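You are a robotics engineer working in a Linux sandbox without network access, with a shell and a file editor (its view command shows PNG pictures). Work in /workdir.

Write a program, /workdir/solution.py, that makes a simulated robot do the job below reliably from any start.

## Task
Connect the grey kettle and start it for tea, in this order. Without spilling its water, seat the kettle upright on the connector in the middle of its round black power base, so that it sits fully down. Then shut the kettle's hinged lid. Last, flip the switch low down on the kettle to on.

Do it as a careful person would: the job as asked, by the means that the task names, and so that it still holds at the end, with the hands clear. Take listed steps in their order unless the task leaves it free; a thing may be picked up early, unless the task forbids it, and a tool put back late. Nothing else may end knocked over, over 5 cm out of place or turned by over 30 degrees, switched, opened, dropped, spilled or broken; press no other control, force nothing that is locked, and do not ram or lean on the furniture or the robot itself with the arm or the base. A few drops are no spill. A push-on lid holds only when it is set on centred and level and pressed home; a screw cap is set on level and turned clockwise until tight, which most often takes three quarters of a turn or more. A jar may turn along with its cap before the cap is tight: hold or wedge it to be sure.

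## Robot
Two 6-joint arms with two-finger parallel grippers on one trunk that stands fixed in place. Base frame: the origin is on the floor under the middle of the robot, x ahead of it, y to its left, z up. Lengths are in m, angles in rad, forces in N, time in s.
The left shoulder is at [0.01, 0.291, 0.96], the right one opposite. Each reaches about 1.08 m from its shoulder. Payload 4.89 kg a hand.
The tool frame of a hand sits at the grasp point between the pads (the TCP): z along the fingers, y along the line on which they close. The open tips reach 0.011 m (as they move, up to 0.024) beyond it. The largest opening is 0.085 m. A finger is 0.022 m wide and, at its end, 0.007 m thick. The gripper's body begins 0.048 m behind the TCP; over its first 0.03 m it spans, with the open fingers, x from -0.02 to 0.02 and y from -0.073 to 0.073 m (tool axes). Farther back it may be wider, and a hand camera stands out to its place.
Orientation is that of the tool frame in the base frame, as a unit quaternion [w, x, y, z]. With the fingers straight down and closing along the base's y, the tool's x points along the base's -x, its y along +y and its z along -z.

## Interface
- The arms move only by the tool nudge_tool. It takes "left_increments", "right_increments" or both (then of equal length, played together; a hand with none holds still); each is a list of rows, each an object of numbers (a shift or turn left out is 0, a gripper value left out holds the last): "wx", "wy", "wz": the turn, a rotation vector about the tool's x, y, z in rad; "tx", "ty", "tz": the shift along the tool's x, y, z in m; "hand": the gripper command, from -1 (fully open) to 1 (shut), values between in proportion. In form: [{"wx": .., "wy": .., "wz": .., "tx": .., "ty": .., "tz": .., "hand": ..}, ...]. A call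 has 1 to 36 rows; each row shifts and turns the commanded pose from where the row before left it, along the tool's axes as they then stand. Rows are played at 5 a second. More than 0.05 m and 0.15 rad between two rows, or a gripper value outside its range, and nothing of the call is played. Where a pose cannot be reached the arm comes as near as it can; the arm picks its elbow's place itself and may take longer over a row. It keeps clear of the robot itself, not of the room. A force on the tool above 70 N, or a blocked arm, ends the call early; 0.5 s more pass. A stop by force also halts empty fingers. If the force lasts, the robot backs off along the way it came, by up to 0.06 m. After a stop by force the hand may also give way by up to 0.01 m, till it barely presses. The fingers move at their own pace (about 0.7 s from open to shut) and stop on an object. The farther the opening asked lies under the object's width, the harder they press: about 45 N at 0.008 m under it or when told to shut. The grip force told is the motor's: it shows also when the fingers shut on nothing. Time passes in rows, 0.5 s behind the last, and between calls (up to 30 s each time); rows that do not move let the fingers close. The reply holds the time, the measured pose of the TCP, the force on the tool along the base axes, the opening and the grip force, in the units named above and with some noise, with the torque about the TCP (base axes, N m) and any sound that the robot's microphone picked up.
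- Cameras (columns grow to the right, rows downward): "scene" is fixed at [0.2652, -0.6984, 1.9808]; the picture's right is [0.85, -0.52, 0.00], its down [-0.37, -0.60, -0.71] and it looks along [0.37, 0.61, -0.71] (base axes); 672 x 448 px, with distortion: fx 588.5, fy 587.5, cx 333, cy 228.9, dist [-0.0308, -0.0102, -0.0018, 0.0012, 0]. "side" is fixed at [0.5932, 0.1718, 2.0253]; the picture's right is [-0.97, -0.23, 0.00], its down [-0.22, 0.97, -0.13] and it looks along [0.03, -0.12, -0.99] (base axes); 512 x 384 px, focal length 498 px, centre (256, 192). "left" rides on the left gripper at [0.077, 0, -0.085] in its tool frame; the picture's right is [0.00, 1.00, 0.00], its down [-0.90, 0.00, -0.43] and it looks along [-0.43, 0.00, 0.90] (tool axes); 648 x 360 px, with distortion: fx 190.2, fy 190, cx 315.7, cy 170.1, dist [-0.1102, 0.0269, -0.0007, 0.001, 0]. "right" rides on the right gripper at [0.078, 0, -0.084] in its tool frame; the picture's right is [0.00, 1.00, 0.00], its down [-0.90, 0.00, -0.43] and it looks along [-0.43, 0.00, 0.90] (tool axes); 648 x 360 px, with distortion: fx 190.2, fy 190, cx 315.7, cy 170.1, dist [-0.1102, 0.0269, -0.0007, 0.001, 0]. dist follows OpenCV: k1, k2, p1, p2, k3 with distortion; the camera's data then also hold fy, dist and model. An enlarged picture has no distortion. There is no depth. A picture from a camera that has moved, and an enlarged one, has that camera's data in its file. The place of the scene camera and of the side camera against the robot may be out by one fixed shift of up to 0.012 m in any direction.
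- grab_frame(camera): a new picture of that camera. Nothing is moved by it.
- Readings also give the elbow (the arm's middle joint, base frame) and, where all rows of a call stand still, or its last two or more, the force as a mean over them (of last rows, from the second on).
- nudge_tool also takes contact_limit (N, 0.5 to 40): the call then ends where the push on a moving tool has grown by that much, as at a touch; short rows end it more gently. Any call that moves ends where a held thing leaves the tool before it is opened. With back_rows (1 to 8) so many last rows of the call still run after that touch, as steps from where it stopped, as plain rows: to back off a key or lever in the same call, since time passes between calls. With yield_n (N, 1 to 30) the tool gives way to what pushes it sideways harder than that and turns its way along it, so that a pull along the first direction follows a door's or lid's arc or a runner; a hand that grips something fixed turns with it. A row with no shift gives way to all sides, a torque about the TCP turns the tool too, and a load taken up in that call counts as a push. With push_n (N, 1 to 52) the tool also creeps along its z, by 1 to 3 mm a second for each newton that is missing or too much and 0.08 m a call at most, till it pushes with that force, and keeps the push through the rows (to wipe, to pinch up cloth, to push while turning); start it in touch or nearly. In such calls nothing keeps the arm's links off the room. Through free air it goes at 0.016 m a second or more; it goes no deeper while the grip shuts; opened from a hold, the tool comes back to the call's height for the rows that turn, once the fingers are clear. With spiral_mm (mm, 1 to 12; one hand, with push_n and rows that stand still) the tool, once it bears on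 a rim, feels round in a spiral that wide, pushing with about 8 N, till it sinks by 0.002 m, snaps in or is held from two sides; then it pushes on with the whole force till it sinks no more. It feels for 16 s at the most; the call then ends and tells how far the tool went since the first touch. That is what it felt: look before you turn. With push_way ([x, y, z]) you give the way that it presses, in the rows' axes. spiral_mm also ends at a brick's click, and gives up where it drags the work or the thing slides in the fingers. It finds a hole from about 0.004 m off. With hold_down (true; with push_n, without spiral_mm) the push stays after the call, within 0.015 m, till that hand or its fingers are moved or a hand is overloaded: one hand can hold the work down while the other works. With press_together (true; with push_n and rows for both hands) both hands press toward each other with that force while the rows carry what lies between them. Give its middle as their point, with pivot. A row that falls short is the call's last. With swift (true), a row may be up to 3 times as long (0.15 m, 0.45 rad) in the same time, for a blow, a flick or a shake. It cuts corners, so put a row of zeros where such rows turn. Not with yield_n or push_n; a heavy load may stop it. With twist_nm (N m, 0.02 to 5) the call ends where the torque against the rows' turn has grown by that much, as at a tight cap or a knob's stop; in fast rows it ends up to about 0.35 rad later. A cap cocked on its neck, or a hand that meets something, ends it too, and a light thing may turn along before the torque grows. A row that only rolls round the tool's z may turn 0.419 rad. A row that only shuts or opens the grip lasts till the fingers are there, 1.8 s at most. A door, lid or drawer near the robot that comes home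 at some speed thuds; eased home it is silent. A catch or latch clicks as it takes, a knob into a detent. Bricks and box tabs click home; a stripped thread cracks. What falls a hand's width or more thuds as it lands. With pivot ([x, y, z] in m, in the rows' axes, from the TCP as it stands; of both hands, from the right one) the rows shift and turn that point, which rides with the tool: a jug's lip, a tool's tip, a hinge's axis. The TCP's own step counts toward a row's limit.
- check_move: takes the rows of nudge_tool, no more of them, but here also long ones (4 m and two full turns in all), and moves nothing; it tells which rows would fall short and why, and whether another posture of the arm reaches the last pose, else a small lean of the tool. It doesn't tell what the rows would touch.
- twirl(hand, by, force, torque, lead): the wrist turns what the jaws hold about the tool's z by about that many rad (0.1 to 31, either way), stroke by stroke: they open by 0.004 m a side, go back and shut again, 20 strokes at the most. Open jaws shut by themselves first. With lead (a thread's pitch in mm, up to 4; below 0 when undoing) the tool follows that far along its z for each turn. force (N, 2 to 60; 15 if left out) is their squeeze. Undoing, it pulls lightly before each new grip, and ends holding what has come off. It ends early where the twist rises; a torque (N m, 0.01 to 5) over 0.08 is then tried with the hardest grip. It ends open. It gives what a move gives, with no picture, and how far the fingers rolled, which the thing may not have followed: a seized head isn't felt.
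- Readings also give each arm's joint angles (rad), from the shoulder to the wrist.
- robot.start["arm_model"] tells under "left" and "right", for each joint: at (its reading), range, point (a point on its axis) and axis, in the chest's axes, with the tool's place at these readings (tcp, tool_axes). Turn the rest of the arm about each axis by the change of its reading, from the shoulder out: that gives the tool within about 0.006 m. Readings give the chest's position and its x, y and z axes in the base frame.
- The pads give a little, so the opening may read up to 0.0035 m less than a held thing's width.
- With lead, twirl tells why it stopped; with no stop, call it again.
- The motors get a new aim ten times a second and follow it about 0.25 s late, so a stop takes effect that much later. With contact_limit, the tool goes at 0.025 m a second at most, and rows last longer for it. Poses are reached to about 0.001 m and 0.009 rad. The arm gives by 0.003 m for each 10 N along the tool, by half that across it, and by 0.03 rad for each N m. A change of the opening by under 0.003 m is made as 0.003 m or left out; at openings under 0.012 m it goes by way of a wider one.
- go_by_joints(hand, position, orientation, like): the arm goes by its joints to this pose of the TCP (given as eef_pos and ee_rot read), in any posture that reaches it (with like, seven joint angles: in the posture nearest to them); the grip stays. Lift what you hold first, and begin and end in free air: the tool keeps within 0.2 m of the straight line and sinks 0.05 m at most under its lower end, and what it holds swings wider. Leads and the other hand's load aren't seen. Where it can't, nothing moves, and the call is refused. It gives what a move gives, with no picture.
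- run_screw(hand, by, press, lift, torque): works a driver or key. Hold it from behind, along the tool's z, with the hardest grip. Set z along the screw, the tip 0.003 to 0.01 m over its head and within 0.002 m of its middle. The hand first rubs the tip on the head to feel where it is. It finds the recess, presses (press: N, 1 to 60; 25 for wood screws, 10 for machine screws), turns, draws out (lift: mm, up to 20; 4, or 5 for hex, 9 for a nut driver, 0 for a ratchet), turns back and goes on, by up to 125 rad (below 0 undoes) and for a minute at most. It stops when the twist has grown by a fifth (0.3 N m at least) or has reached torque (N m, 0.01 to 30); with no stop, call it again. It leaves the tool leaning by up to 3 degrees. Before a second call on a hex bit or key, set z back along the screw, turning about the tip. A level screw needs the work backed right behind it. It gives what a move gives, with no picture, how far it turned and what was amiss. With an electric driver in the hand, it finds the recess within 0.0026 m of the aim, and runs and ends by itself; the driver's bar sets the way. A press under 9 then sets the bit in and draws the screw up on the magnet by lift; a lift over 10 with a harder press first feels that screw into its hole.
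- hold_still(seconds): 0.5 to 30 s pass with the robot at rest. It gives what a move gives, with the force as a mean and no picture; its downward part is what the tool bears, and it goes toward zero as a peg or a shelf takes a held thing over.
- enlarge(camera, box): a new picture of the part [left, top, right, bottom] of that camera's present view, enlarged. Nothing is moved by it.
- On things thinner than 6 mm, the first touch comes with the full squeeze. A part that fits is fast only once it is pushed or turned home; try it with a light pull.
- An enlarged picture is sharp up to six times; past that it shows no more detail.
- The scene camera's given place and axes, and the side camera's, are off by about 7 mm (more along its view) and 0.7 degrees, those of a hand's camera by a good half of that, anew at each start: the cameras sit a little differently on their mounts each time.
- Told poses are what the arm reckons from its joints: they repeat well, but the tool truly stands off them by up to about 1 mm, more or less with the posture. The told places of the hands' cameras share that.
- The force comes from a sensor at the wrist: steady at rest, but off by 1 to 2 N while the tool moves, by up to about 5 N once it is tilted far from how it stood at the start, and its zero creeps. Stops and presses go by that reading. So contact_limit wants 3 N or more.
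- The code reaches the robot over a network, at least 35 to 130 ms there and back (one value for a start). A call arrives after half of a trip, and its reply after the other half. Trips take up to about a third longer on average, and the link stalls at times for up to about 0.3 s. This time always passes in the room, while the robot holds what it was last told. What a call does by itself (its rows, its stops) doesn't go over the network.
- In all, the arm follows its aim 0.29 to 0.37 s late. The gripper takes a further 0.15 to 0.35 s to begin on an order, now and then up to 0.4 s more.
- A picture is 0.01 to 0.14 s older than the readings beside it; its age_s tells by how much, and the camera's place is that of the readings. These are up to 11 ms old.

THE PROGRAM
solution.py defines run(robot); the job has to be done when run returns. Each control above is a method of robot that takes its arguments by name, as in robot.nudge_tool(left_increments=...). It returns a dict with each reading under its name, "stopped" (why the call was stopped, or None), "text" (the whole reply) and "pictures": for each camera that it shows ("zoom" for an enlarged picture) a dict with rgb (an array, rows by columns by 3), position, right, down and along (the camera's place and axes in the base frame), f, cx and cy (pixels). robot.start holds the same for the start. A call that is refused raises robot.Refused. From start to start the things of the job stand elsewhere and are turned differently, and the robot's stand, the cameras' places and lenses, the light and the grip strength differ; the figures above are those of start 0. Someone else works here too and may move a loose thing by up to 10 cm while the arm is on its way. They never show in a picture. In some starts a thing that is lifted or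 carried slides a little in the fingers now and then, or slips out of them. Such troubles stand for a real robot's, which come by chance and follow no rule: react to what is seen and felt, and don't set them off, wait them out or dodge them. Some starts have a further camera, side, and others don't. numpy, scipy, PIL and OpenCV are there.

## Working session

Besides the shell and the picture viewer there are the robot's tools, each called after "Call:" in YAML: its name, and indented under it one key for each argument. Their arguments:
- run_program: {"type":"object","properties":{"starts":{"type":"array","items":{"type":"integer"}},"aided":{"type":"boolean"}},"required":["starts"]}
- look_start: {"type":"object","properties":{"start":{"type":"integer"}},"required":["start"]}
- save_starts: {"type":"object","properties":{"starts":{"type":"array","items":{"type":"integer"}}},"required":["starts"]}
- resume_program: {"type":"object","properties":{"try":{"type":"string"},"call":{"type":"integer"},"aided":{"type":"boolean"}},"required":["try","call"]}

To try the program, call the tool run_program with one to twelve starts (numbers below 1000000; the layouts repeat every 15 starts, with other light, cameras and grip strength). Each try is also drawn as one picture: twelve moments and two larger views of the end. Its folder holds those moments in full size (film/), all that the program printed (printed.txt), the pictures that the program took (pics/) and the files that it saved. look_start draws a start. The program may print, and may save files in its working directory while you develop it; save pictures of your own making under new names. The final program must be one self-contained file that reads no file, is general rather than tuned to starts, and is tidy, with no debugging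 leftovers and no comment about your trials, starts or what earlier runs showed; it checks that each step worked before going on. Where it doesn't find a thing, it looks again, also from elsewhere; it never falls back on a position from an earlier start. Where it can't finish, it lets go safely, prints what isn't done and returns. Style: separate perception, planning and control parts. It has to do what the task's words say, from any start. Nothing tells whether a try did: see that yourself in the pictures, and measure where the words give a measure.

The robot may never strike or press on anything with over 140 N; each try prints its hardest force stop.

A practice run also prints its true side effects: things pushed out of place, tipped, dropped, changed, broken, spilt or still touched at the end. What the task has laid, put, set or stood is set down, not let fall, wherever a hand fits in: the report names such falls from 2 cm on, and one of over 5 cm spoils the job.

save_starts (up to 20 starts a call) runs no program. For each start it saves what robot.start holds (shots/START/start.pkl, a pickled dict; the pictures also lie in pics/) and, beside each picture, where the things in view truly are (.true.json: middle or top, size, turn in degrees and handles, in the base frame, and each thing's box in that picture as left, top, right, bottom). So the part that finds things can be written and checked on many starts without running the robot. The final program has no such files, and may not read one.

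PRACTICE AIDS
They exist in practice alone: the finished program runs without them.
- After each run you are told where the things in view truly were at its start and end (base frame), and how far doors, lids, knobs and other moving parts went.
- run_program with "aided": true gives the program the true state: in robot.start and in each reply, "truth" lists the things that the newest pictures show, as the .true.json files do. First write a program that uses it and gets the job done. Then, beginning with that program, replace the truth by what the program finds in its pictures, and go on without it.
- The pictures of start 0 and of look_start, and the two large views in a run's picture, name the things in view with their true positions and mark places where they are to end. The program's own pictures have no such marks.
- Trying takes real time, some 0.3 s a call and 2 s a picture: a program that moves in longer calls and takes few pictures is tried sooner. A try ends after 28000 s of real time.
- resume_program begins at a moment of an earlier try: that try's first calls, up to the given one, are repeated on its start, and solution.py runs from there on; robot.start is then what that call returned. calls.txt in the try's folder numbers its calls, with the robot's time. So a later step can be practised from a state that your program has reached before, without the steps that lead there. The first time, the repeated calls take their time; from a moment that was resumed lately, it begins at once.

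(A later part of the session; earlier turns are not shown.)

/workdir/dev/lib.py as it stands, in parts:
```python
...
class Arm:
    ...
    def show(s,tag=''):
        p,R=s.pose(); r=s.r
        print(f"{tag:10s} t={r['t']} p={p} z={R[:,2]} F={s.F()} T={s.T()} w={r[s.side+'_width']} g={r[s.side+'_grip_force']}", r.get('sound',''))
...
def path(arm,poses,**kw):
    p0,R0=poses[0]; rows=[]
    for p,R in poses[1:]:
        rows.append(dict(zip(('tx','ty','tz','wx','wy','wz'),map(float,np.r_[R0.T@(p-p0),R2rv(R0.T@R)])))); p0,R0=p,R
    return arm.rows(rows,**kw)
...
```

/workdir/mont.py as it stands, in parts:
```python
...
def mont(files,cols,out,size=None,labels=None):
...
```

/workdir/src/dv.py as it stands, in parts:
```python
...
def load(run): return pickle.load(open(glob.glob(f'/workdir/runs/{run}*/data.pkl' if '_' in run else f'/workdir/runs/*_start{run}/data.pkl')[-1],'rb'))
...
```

```bash
cd /workdir/src; cat z_dev.py dv.py x_head.py x_tk.py x4.py t_hand.py x2.py
```

```text
# ---- dev wrapper
import pickle, time
_run = run
def run(robot):
    TT = {}; DATA = []; clock = [0.0]
    def tk():
        if 'kettle' not in TT: return None
        A=[[0.0315,0,0.098],[0.1248,0,0.113]];B=[TT['kettle']['centre'],TT['kettle']['handles'][0]]
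        if 'kettle lid' in TT: A.append([0.0615,0,0.199]);B.append(TT['kettle lid']['pivot'])
        if 'kettle switch' in TT: A.append([0.036,-0.0624,0.022]);B.append(TT['kettle switch']['pivot'])
        A=np.array(A);B=np.array(B)
        R=yawed(rad(TT['kettle']['yaw'])) if len(A)<3 else Rotation.align_vectors(B-B.mean(0),A-A.mean(0))[0].as_matrix()
        return state_of((B.mean(0)-R@A.mean(0),R),rad(TT.get('kettle lid',{}).get('now',82)))
    def fs(s): return 'None' if s is None else '[%.1f %.1f %.1f|%.1f %.1f %.1f|%.1f]'%(*(s[:3]*1e3),*np.degrees([wrap(s[3]),*s[4:]]))
    def err(s): 
        t=tk(); return '' if s is None or t is None else ' err'+fs(s-t)
    log=open('log.txt','w')
    def P(*a): print('%5.1f'%clock[0],*a,file=log,flush=True)
    class R:
        Refused=robot.Refused; start=robot.start
        def __getattr__(s,n):
            def f(**k):
                r=getattr(robot,n)(**k); clock[0]=r.get('t',clock[0])
                new={t['name']:t for t in r.get('truth',[])}
                if 'kettle' in new: TT.pop('kettle lid',0); TT.pop('kettle switch',0)
                TT.update(new)
                if r.get('stopped'): P('   stop:',r['stopped'][:100],'F',r.get('left_contact_force'))
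                for l in r['text'].split('\n'):
                    if any(w in l for w in('sound','short','heard','click','thud')): P('   text:',l[:160])
                return r
            return f
    G=globals()
    _look=Eye.look
    def look(s,*a,**k):
        v=_look(s,*a,**k); DATA.append(dict(pic=dict(rgb=v.rgb.astype(np.uint8),position=v.told_origin,right=v.told_axes[0],down=v.told_axes[1],along=v.told_axes[2],f=v.f,cx=v.centre[0],cy=v.centre[1]),tool=v.tool,opening=s.arm.opening,mount=s.mount,truth=tk(),tag=stack[-1],t=clock[0],expect=a[1] if a else None,base=TT.get('kettle base',{}).get('centre'))); v.n=len(DATA)-1; return v
    Eye.look=look; stack=['']; depth=[0]
    def wrapf(n,show):
        f=G[n]
        def g(*a,**k):
            depth[0]+=1; r=f(*a,**k); depth[0]-=1
            if not depth[0]: P('  ',n,show(r,a))
            return r
        G[n]=g
    kq=lambda r,a:fs(r[0])+' q%.2f'%r[1]+err(r[0])+' #%d'%(len(DATA)-1)
    bq=lambda r,a:'%s q%.2f err %s'%((r[0][:2]*1e3).round(1),r[1],((r[0][:2]-TT['kettle base']['centre'][:2])*1e3).round(1) if 'kettle base' in TT else '')
    wrapf('search_kettle',kq); wrapf('track_kettle',kq); wrapf('search_base',bq); wrapf('fit',lambda r,a:bq(r,a) if a[0] is BASE else kq(r,a))
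    wrapf('calibrate',lambda r,a:'%s n%d'%((r[0]*1e3).round(1),r[1])); wrapf('measure_room',lambda r,a:np.round(r,3) if r else r); wrapf('measure_lane',lambda r,a:np.round(r,3))
    wrapf('seating_yaw',lambda r,a:np.degrees(r).round()); wrapf('plan_turn',lambda r,a:r and np.degrees(r).round()); wrapf('lamp_is_lit',lambda r,a:r)
    for n in [n for n in vars(Job) if not n.startswith('_') and n not in('hanging','carry_to','views_from')]:
        def mk(n,f):
            def g(s,*a,**k):
                stack.append(n)
                if n not in('check_hold','check_kettle','still_there','sink','set_down','carry_along','seat_kettle','pinch','park','turn_kettle'): P(n)
                try: r=f(s,*a,**k)
                except Setback as e: P('   !!',n,e); raise
                finally: stack.pop()
                if n=='check_hold':
                    if 'truth' in robot.start: R().enlarge(camera='left',box=[100,100,200,200])
                    P('     blind',fs(s.hanging()),err(s.hanging()),'w%.1f'%s.borne,s.left.opening,(np.cross(s.left.load()[0],s.left.load()[1])/s.borne**2@s.left.pose[1]*1e3).round())
                if n=='sink':
                    if 'truth' in robot.start: R().enlarge(camera='left',box=[100,100,200,200])
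                    P('   foot',fs(r),'true',fs(tk()),'F',s.left.load()[0].round(1))
                if n=='let_go': P('   left at',fs(tk()))
                if n=='pinch': P('   width',a[0].opening)
                return r
            return g
        setattr(Job,n,mk(n,getattr(Job,n)))
    try: _run(R())
    finally: pickle.dump(DATA,open('data.pkl','wb'))
import sys; sys.path.append('/workdir'); sys.path.append('/workdir/src')
from core import *
import pickle,glob
from mont import mont
np.set_printoptions(precision=2,suppress=True,linewidth=160)
def load(run): return pickle.load(open(glob.glob(f'/workdir/runs/{run}*/data.pkl' if '_' in run else f'/workdir/runs/*_start{run}/data.pkl')[-1],'rb'))
def V(d,mount=None): return View(d['pic'],d['tool'],d['opening'],d['mount'] if mount is None else mount)
def fs(s): return '[%5.1f %5.1f %5.1f|%5.1f %5.1f %5.1f|%5.1f]'%(*(s[:3]*1e3),*np.degrees([wrap(s[3]),*s[4:]]))
def draw(v,model,state,col=(0,255,0),img=None,gain=1.0):
    im=np.clip(v.rgb*gain,0,255).astype(np.uint8)[:,:,::-1].copy() if img is None else img
    o=Outline(model,state,v,0.003)
    for p in v.project(o.points): cv2.circle(im,(int(p[0]),int(p[1])),1,col,-1)
    return im

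import pickle
def dev_job(robot, mount):
    S=robot.start
    S['arm_model']={'left':{'point':[[0.06,0.42,0]]},'right':{'point':[[0.06,-0.42,0]]}}
    r=robot.grab_frame(camera='left'); 
    for k in r: S[k]=r[k]
    job=Job(robot); job.eye.mount=np.array(mount)/1e3
    job.room=Room(0.34,0.592); job.reach=Reach(job.left.shoulder,job.room)
    return job
DATA=[]
def snap(job,b,tag,wide=0.05):
    class M:
        def pieces(s,st): return [st[:3]+ring(BASE_RADIUS+wide,BASE_HEIGHT,24)]
    v=job.eye.look(M(),b)
    DATA.append(dict(pic=dict(rgb=v.rgb.astype(np.uint8),position=v.told_origin,right=v.told_axes[0],down=v.told_axes[1],along=v.told_axes[2],f=v.f,cx=v.centre[0],cy=v.centre[1]),tool=v.tool,opening=job.left.opening,mount=job.eye.mount,tag=tag))
    pickle.dump(DATA,open('data.pkl','wb'))
    return v
def truth(robot):
    TT={t['name']:t for t in robot.enlarge(camera='left',box=[100,100,200,200])['truth']}
    TT.update({t['name']:t for t in robot.enlarge(camera='scene',box=[100,100,200,200])['truth']})
    A=[[0.0315,0,0.098],[0.1248,0,0.113]];B=[TT['kettle']['centre'],TT['kettle']['handles'][0]]
    if 'kettle lid' in TT: A.append([0.0615,0,0.199]);B.append(TT['kettle lid']['pivot'])
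    if 'kettle switch' in TT: A.append([0.036,-0.0624,0.022]);B.append(TT['kettle switch']['pivot'])
    A=np.array(A);B=np.array(B)
    R=yawed(rad(TT['kettle']['yaw'])) if len(A)<3 else Rotation.align_vectors(B-B.mean(0),A-A.mean(0))[0].as_matrix()
    b=TT.get('kettle base',{})
    return state_of((B.mean(0)-R@A.mean(0),R),rad(82)),(b.get('centre',[0,0])[:2],b.get('yaw'))
def fs(s): return 'None' if s is None else '[%.1f %.1f %.1f|%.1f %.1f %.1f]'%(*(s[:3]*1e3),*np.degrees([wrap(s[3]),*s[4:6]]))
def report(job,robot,tag):
    job.left.rest(); k,b=truth(robot); h=job.hanging()
    print(tag,fs(h),'true-blind',fs(k-h),'F',job.left.load()[0].round(1),b)
def tk(r,TT={}):
    new={t['name']:t for t in r.get('truth',[])}
    if 'kettle' in new: TT.clear()
    TT.update(new)
    A=[[0.0315,0,0.098],[0.1248,0,0.113]];B=[TT['kettle']['centre'],TT['kettle']['handles'][0]]
    if 'kettle lid' in TT: A.append([0.0615,0,0.199]);B.append(TT['kettle lid']['pivot'])
    if 'kettle switch' in TT: A.append([0.036,-0.0624,0.022]);B.append(TT['kettle switch']['pivot'])
    A=np.array(A);B=np.array(B)
    R=yawed(rad(TT['kettle']['yaw'])) if len(A)<3 else Rotation.align_vectors(B-B.mean(0),A-A.mean(0))[0].as_matrix()
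    return state_of((B.mean(0)-R@A.mean(0),R),rad(82))
def hook2(kettle,hold,var,back=0.0):
    d,a,sw=var
    x = np.array([np.cos(hold.roll), 0.0, np.sin(hold.roll)]); z = np.array([0.0, 1.0, 0.0])
    axes = yawed(rad(sw)) @ rotation([-rad(a), 0, 0]) @ np.c_[x, np.cross(z, x), z]
    return compose(pose_of(kettle), (np.array([hold.out, 0.0, hold.height]) + (d - back) * axes[:, 2], axes))
VARS=[(0.012,6,0),(0.012,6,3),(0.016,6,3),(0.012,2,0)]
Arm.weight=lambda s: np.linalg.norm(s.load()[1])/0.105
def run(robot):
    H=WORKTOP+0.022
    last={}
    class R:
        Refused=robot.Refused; start=robot.start
        def __getattr__(s,n):
            def f(**k):
                r=getattr(robot,n)(**k); last.update(r); return r
            return f
    rb=R(); job=Job(rb); arm=job.left; log=open('log.txt','w')
    job.survey()
    for _ in range(3):
        if job.kettle is None: job.kettle=job.find_kettle()
        if job.reach.can_hook(job.kettle): break
        job.turn_kettle()
    k=job.kettle.copy(); k0=k.copy()
    arm.set_wrist(flipped=True); arm.grip(LOOSE.opening); arm.move(*way_in(k),speed=0.15); arm.move(hooking(k,LOOSE,back=0.045))
    def true():
        r=rb.enlarge(camera='left',box=[0,50,400,280]); return tk(r),r['pictures']['zoom']
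    def rel(k,h):
        r=compose(inverse(pose_of(h)),pose_of(k)); b=np.array([0.108,0,0.163])
        return 'rot %s bend %s foot %s'%(np.degrees(rotation_vector(r[1])).round(1),((r[1]@b+r[0]-b)*1e3).round(0),(r[0]*1e3).round(0))
    order=np.roll(np.arange(len(VARS)),int(robot.start['left_eef_pos'][0]*1e4)%len(VARS))
    for n in list(order)*2:
        var=VARS[n]; k=true()[0]; k=upright(k[X],k[Y],WORKTOP,k[YAW])
        if abs(wrap(k[YAW]-k0[YAW]))>rad(35): break
        ok=arm.move(hook2(k,LOOSE,var),exact=True,speed=0.02,touch=8); arm.tare()
        print('VAR',var,ok,fs(true()[0]-k),file=log)
        arm.move(hook2(k,SNUG,var),speed=0.03,opening=SNUG.opening)
        job.kettle=k; job.held=compose(inverse(arm.pose),pose_of(k))
        kk,pic=true(); DATA.append(dict(pic=pic,tool=arm.pose,opening=arm.opening,mount=job.eye.mount,truth=kk,blind=k,var=var,i=-1))
        arm.move(shifted(arm.aim,0.028*UP),speed=0.03)
        for i in range(5):
            y=np.clip(k0[Y],0.0,0.12)+(0.04 if i%2 else -0.04)*(i<4)
            st=upright(k0[X],y,H,pickup_yaw(y))
            ok=arm.move(compose(pose_of(st),inverse(job.held)),exact=True,speed=0.05,touch=20); stop=last['stopped']
            arm.rest(); g=last['left_grip_force']; kk,pic=true(); h=job.hanging()
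            DATA.append(dict(pic=pic,tool=arm.pose,opening=arm.opening,mount=job.eye.mount,truth=kk,blind=h,load=arm.load(),var=var,i=i))
            print('  %.0f'%last['t'],rel(kk,h),'open',arm.opening,'grip',g,'w%.1f'%arm.weight(),'T%.2f'%np.linalg.norm(arm.load()[1]),(stop or '')[:70],file=log,flush=True)
            if arm.weight()<6: break
        job.held=compose(inverse(arm.pose),pose_of(kk))
        arm.move(compose(pose_of(upright(kk[X],kk[Y],max(kk[Z],WORKTOP+0.008),kk[YAW])),inverse(job.held)),exact=True,speed=0.02)
        job.sink(job.hanging(),5); k=true()[0]; k=upright(k[X],k[Y],WORKTOP,k[YAW])
        arm.move(hook2(k,LOOSE,var),exact=True,speed=0.02,opening=LOOSE.opening); arm.unloaded=None
        pickle.dump(DATA,open('data.pkl','wb'))
    k=true()[0]; arm.move(*way_out(upright(k[X],k[Y],WORKTOP,k[YAW])),speed=0.05)
from dz import *
import core
def finger_mask(self, opening):
    mask = np.zeros(self.grey.shape, np.uint8)
    def box(*spans): return list(itertools.product(*spans))
    knuckle=opening/2+0.030
    parts=[box((-0.03,0.018),(-knuckle,knuckle),(-0.026,))+box((-0.03,0.021),(-0.078,0.078),(-0.07,))]
    for side in (-1, 1):
        across = side * (opening / 2 + np.array([-0.002, 0.012]))
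        parts.append(box((-0.013, 0.013), across, (-0.03, 0.026 - 0.12 * opening)))
    for part in parts:
        corners = self.tool[0] + np.array(part) @ self.tool[1].T
        cv2.fillConvexPoly(mask, cv2.convexHull(self.project(corners).astype(np.int32)), 1)
    return (mask > 0)|(cv2.dilate((self.grey==0).astype(np.uint8),np.ones((15,15)))>0)
View.finger_mask=finger_mask
BEND=np.array([0.108,0,0.163])
def slid(state,v):
    R=rotation(v[:3]); return state_of(compose(pose_of(state),(BEND+v[3:]-R@BEND,R)),state[LID])
def fit_hand(model,nominal,v0,view,reaches=(0.006,0.004,0.002,0.001),spread=np.array([.1,.1,.2,.003,.006,.003])):
    v=np.array(v0,float)
    def misses(v):
        vert=np.vstack(model.pieces(slid(nominal,v)))
        return ((view.project(o.placed(vert))-px)*o.normals).sum(1)/o.scale
    for reach in reaches:
        o=Outline(model,slid(nominal,v),view,0.0015); px,w=o.nearest_edges(reach)
        v=least_squares(lambda v:np.r_[w*misses(v)/0.001,v/spread],v,loss='cauchy',f_scale=250*reach,x_scale=spread,max_nfev=10).x
    m=misses(v)
    return v,float(np.mean((np.abs(m)<0.0006)&(w>0.1))),o,m,w
if __name__=='__main__':
    ims=[];E=[]
    for r in ('024_start135','024_start137','024_start143','024_start144','024_start146','024_start142'):
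        D=load(r); es=[]
        for i,d in enumerate(D):
            if len(D)>5 and i%3: continue
            view=zoomed(d); b=d['blind'].copy(); b[LID]=rad(81.8)
            res=max((fit_hand(KETTLE,b,np.r_[rad([0.35*y,p,y]),0,-y*0.0004,0],view) for y,p in ((0,0),(-5,-5),(-12,-4),(-22,-3))),key=lambda r:r[1])
            k=slid(b,res[0]); e=k-d['truth']; es.append(e)
            print(r[-3:],i,'slide',fs(d['truth']-b)[:38],'err',fs(e)[:38],'q%.2f'%res[1])
            if i==9 or (len(D)==4 and i<2):
                im=np.clip((view.rgb/255.)**0.7*255,0,255).astype(np.uint8)[:,:,::-1].copy(); im[view.fingers,0]=160
                for p,m,w in zip(view.project(res[2].placed(np.vstack(KETTLE.pieces(k)))),res[3],res[4]): cv2.circle(im,(int(p[0]),int(p[1])),1,(0,255,0) if abs(m)<0.0006 and w>0.1 else (0,0,255),-1)
                ims.append(im)
    mont(ims,3,'/workdir/view/show.png')
def run(robot):
    job=dev_job(robot,[-1.1,2.7,1,-2.2,3.7,1.2]); arm=job.left
    job.kettle=upright(0.4822,0.0727,0.9,rad(-118.1)); job.base=b=upright(0.9478,0.2552,WORKTOP); job.lane=Lane(0.397,0.081)
    yaw=rad(-128); s=0.04
    job.hook(in_lane=False)
    goal=upright(b[X],b[Y]-s,SEAT,yaw)
    route=carry_route(job.kettle,goal,job.room)
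    for r in route: job.carry_to(r,0.05); report(job,robot,'route')
    job.carry_to(upright(b[X],b[Y]-s,0.927,yaw),0.02); report(job,robot,'low')
    for d in (-0.03,-0.02,-0.01,0,0.006):
        job.carry_to(upright(b[X],b[Y]+d,0.927,yaw),0.02); report(job,robot,'y%g'%d)
    for i in range(8):
        arm.move(shifted(arm.aim,-0.002*UP)); report(job,robot,'sink')
        if arm.weight()<4: break
    job.kettle=job.set_down(job.hanging()); k,bb=truth(robot); print(fs(k),bb)
    job.inspect(); print(fs(job.kettle)); snap(job,b,'end')
```

```bash
cd /workdir/src; ls ../runs | grep -E "^02[456]"; cat dz.py; cat ../mont.py; cat > t_h2.py <<'E'
from dv import *
import glob
ims=[]
for r in sorted(glob.glob('/workdir/runs/026*')):
    if not r.split('/')[-1].startswith('026_start') or '.' in r.split('/')[-1]: continue
    D=load(r.split('/')[-1]); print(r,len(D),D[0]['pic']['rgb'].shape,D[0]['pic']['f'])
    for d in D:
        if d['var']==(0.012,6,0) and d['i'] in(-1,4):
            ims.append(np.clip((np.asarray(d['pic']['rgb'])/255.)**0.8*255,0,255).astype(np.uint8)[:,:,::-1].copy())
print(len(ims))
mont(ims[:2]+ims[4:6]+ims[8:10],2,'/workdir/view/show.png')
E
python t_h2.py
```

```text
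024_start135
024_start137
024_start142
024_start143
024_start144
024_start146
025_start135
025_start142
025_start144
025_start146
026_start135
026_start142
026_start144
026_start147
026_start148
026_start149
026_start156
from dv import *
def zoomed(d,yaw=-24,pitch=-2,f=330,size=(648,420)):
    p=d['pic']; A=np.array([p['right'],p['down'],p['along']],float)
    R=(rotation([0,rad(yaw),0])@rotation([rad(pitch),0,0])).T   # rows: new axes in old camera coords
    u,v=np.meshgrid(np.arange(size[0])+0.5,np.arange(size[1])+0.5)
    r=np.stack([(u-size[0]/2)/f,(v-size[1]/2)/f,np.ones_like(u)],-1)@R
    K=np.array([[p['f'],0,p['cx']],[0,p.get('fy',p['f']),p['cy']],[0,0,1]])
    px=cv2.projectPoints(r.reshape(-1,3),np.zeros(3),np.zeros(3),K,np.array(p.get('dist',[0]*5),float))[0].reshape(size[1],size[0],2).astype(np.float32)
    rgb=cv2.remap(p['rgb'],px[...,0]-0.5,px[...,1]-0.5,cv2.INTER_CUBIC,borderMode=cv2.BORDER_CONSTANT)
    B=R@A
    return View(dict(rgb=rgb,position=p['position'],right=B[0],down=B[1],along=B[2],f=f,cx=size[0]/2,cy=size[1]/2),d['tool'],d['opening'],d['mount'])
if __name__=='__main__':
    ims=[]
    for r,i in (('024_start135',0),('024_start135',1),('024_start137',7),('024_start137',8),('024_start144',23),('024_start146',23)):
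        d=load(r)[i]; v=zoomed(d); k=d['truth'].copy(); k[LID]=rad(81.8)
        im=np.clip((v.rgb/255.)**0.7*255,0,255).astype(np.uint8)[:,:,::-1].copy()
        o=Outline(KETTLE,k,v,0.001)
        for p in v.project(o.points): cv2.circle(im,(int(p[0]),int(p[1])),1,(0,255,0),-1)
        ims.append(im)
    print({k:v for k,v in d['pic'].items() if k!='rgb'})
    mont(ims,3,'/workdir/view/show.png')
import cv2, numpy as np, sys
def mont(files,cols,out,size=None,labels=None):
    ims=[cv2.imread(f) if isinstance(f,str) else f for f in files]
    if size is None: size=(ims[0].shape[1],ims[0].shape[0])
    ims=[cv2.resize(i,size,interpolation=cv2.INTER_AREA if i.shape[1]>size[0] else cv2.INTER_CUBIC) for i in ims]
    for k,i in enumerate(ims):
        cv2.putText(i,str(labels[k] if labels else k),(5,20),0,0.7,(0,255,255),2)
    while len(ims)%cols: ims.append(np.zeros_like(ims[0]))
    cv2.imwrite(out,np.vstack([np.hstack(ims[r:r+cols]) for r in range(0,len(ims),cols)]))
/workdir/runs/026_start135 48 (359, 648, 3) 274.3
/workdir/runs/026_start142 48 (359, 648, 3) 274.3
/workdir/runs/026_start144 48 (359, 648, 3) 274.3
/workdir/runs/026_start147 48 (359, 648, 3) 274.3
/workdir/runs/026_start148 48 (359, 648, 3) 274.3
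/workdir/runs/026_start149 48 (359, 648, 3) 274.3
/workdir/runs/026_start156 44 (359, 648, 3) 274.3
28
```

View /workdir/view/show.png

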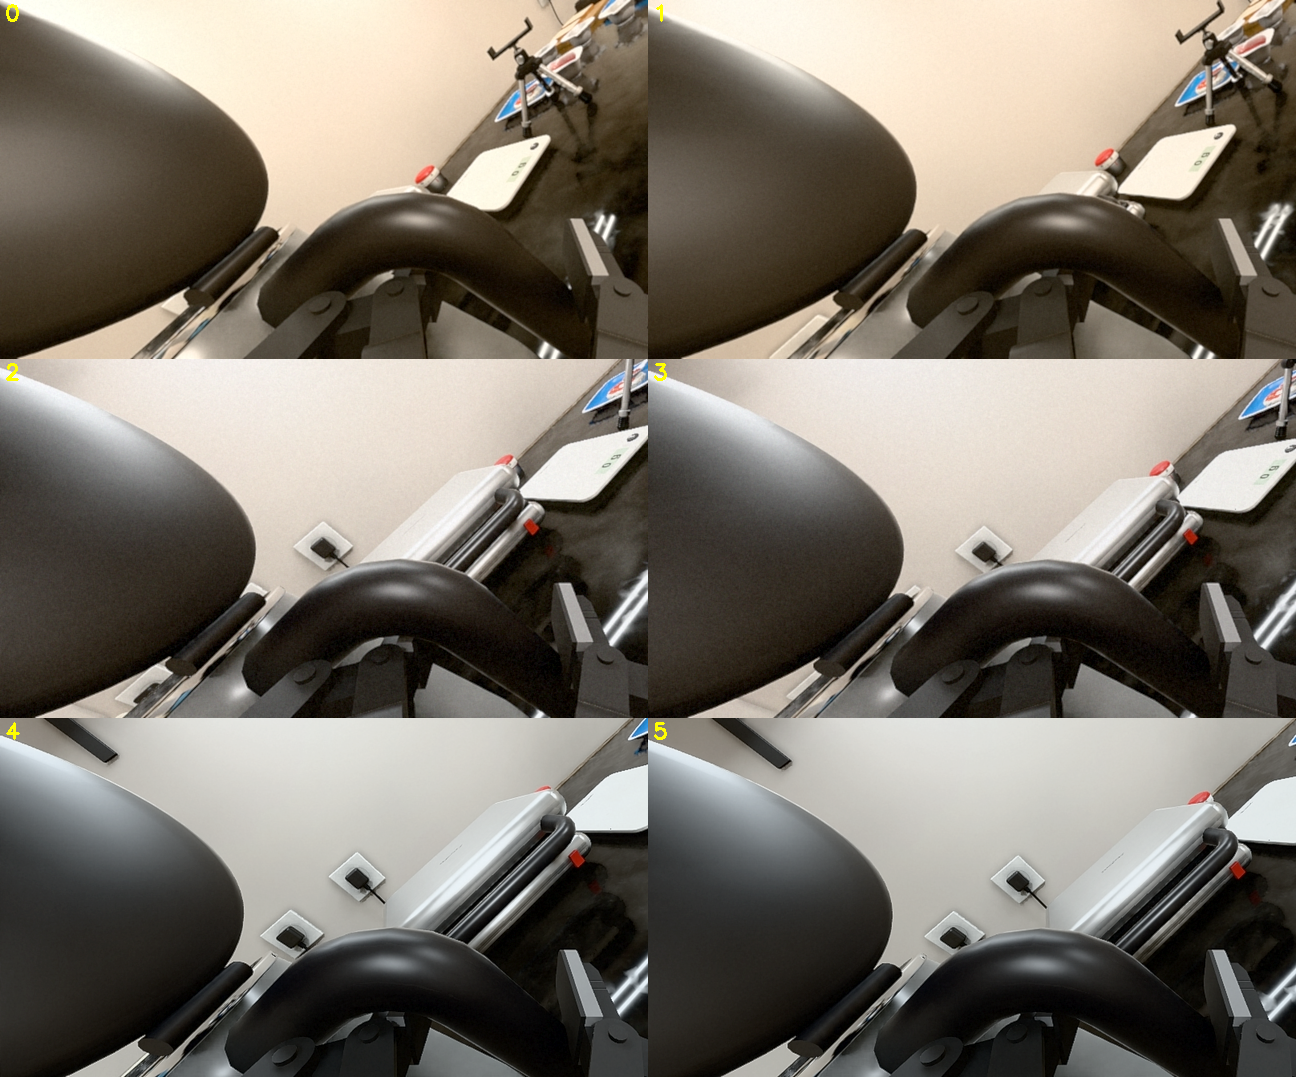

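```bash
cd /workdir; ls shots | head -30; python - <<'E'
import sys; sys.path.append('/workdir')
from mont import mont
import glob
f=[glob.glob(f'shots/{s}/**/*scene.png',recursive=True)[0] for s in (0,2,7,11)]
mont(f,2,'view/show.png',labels=[0,2,7,11])
E
```

```text
0
1
10
11
12
13
14
15
16
17
18
19
2
3
4
5
6
7
8
9
```

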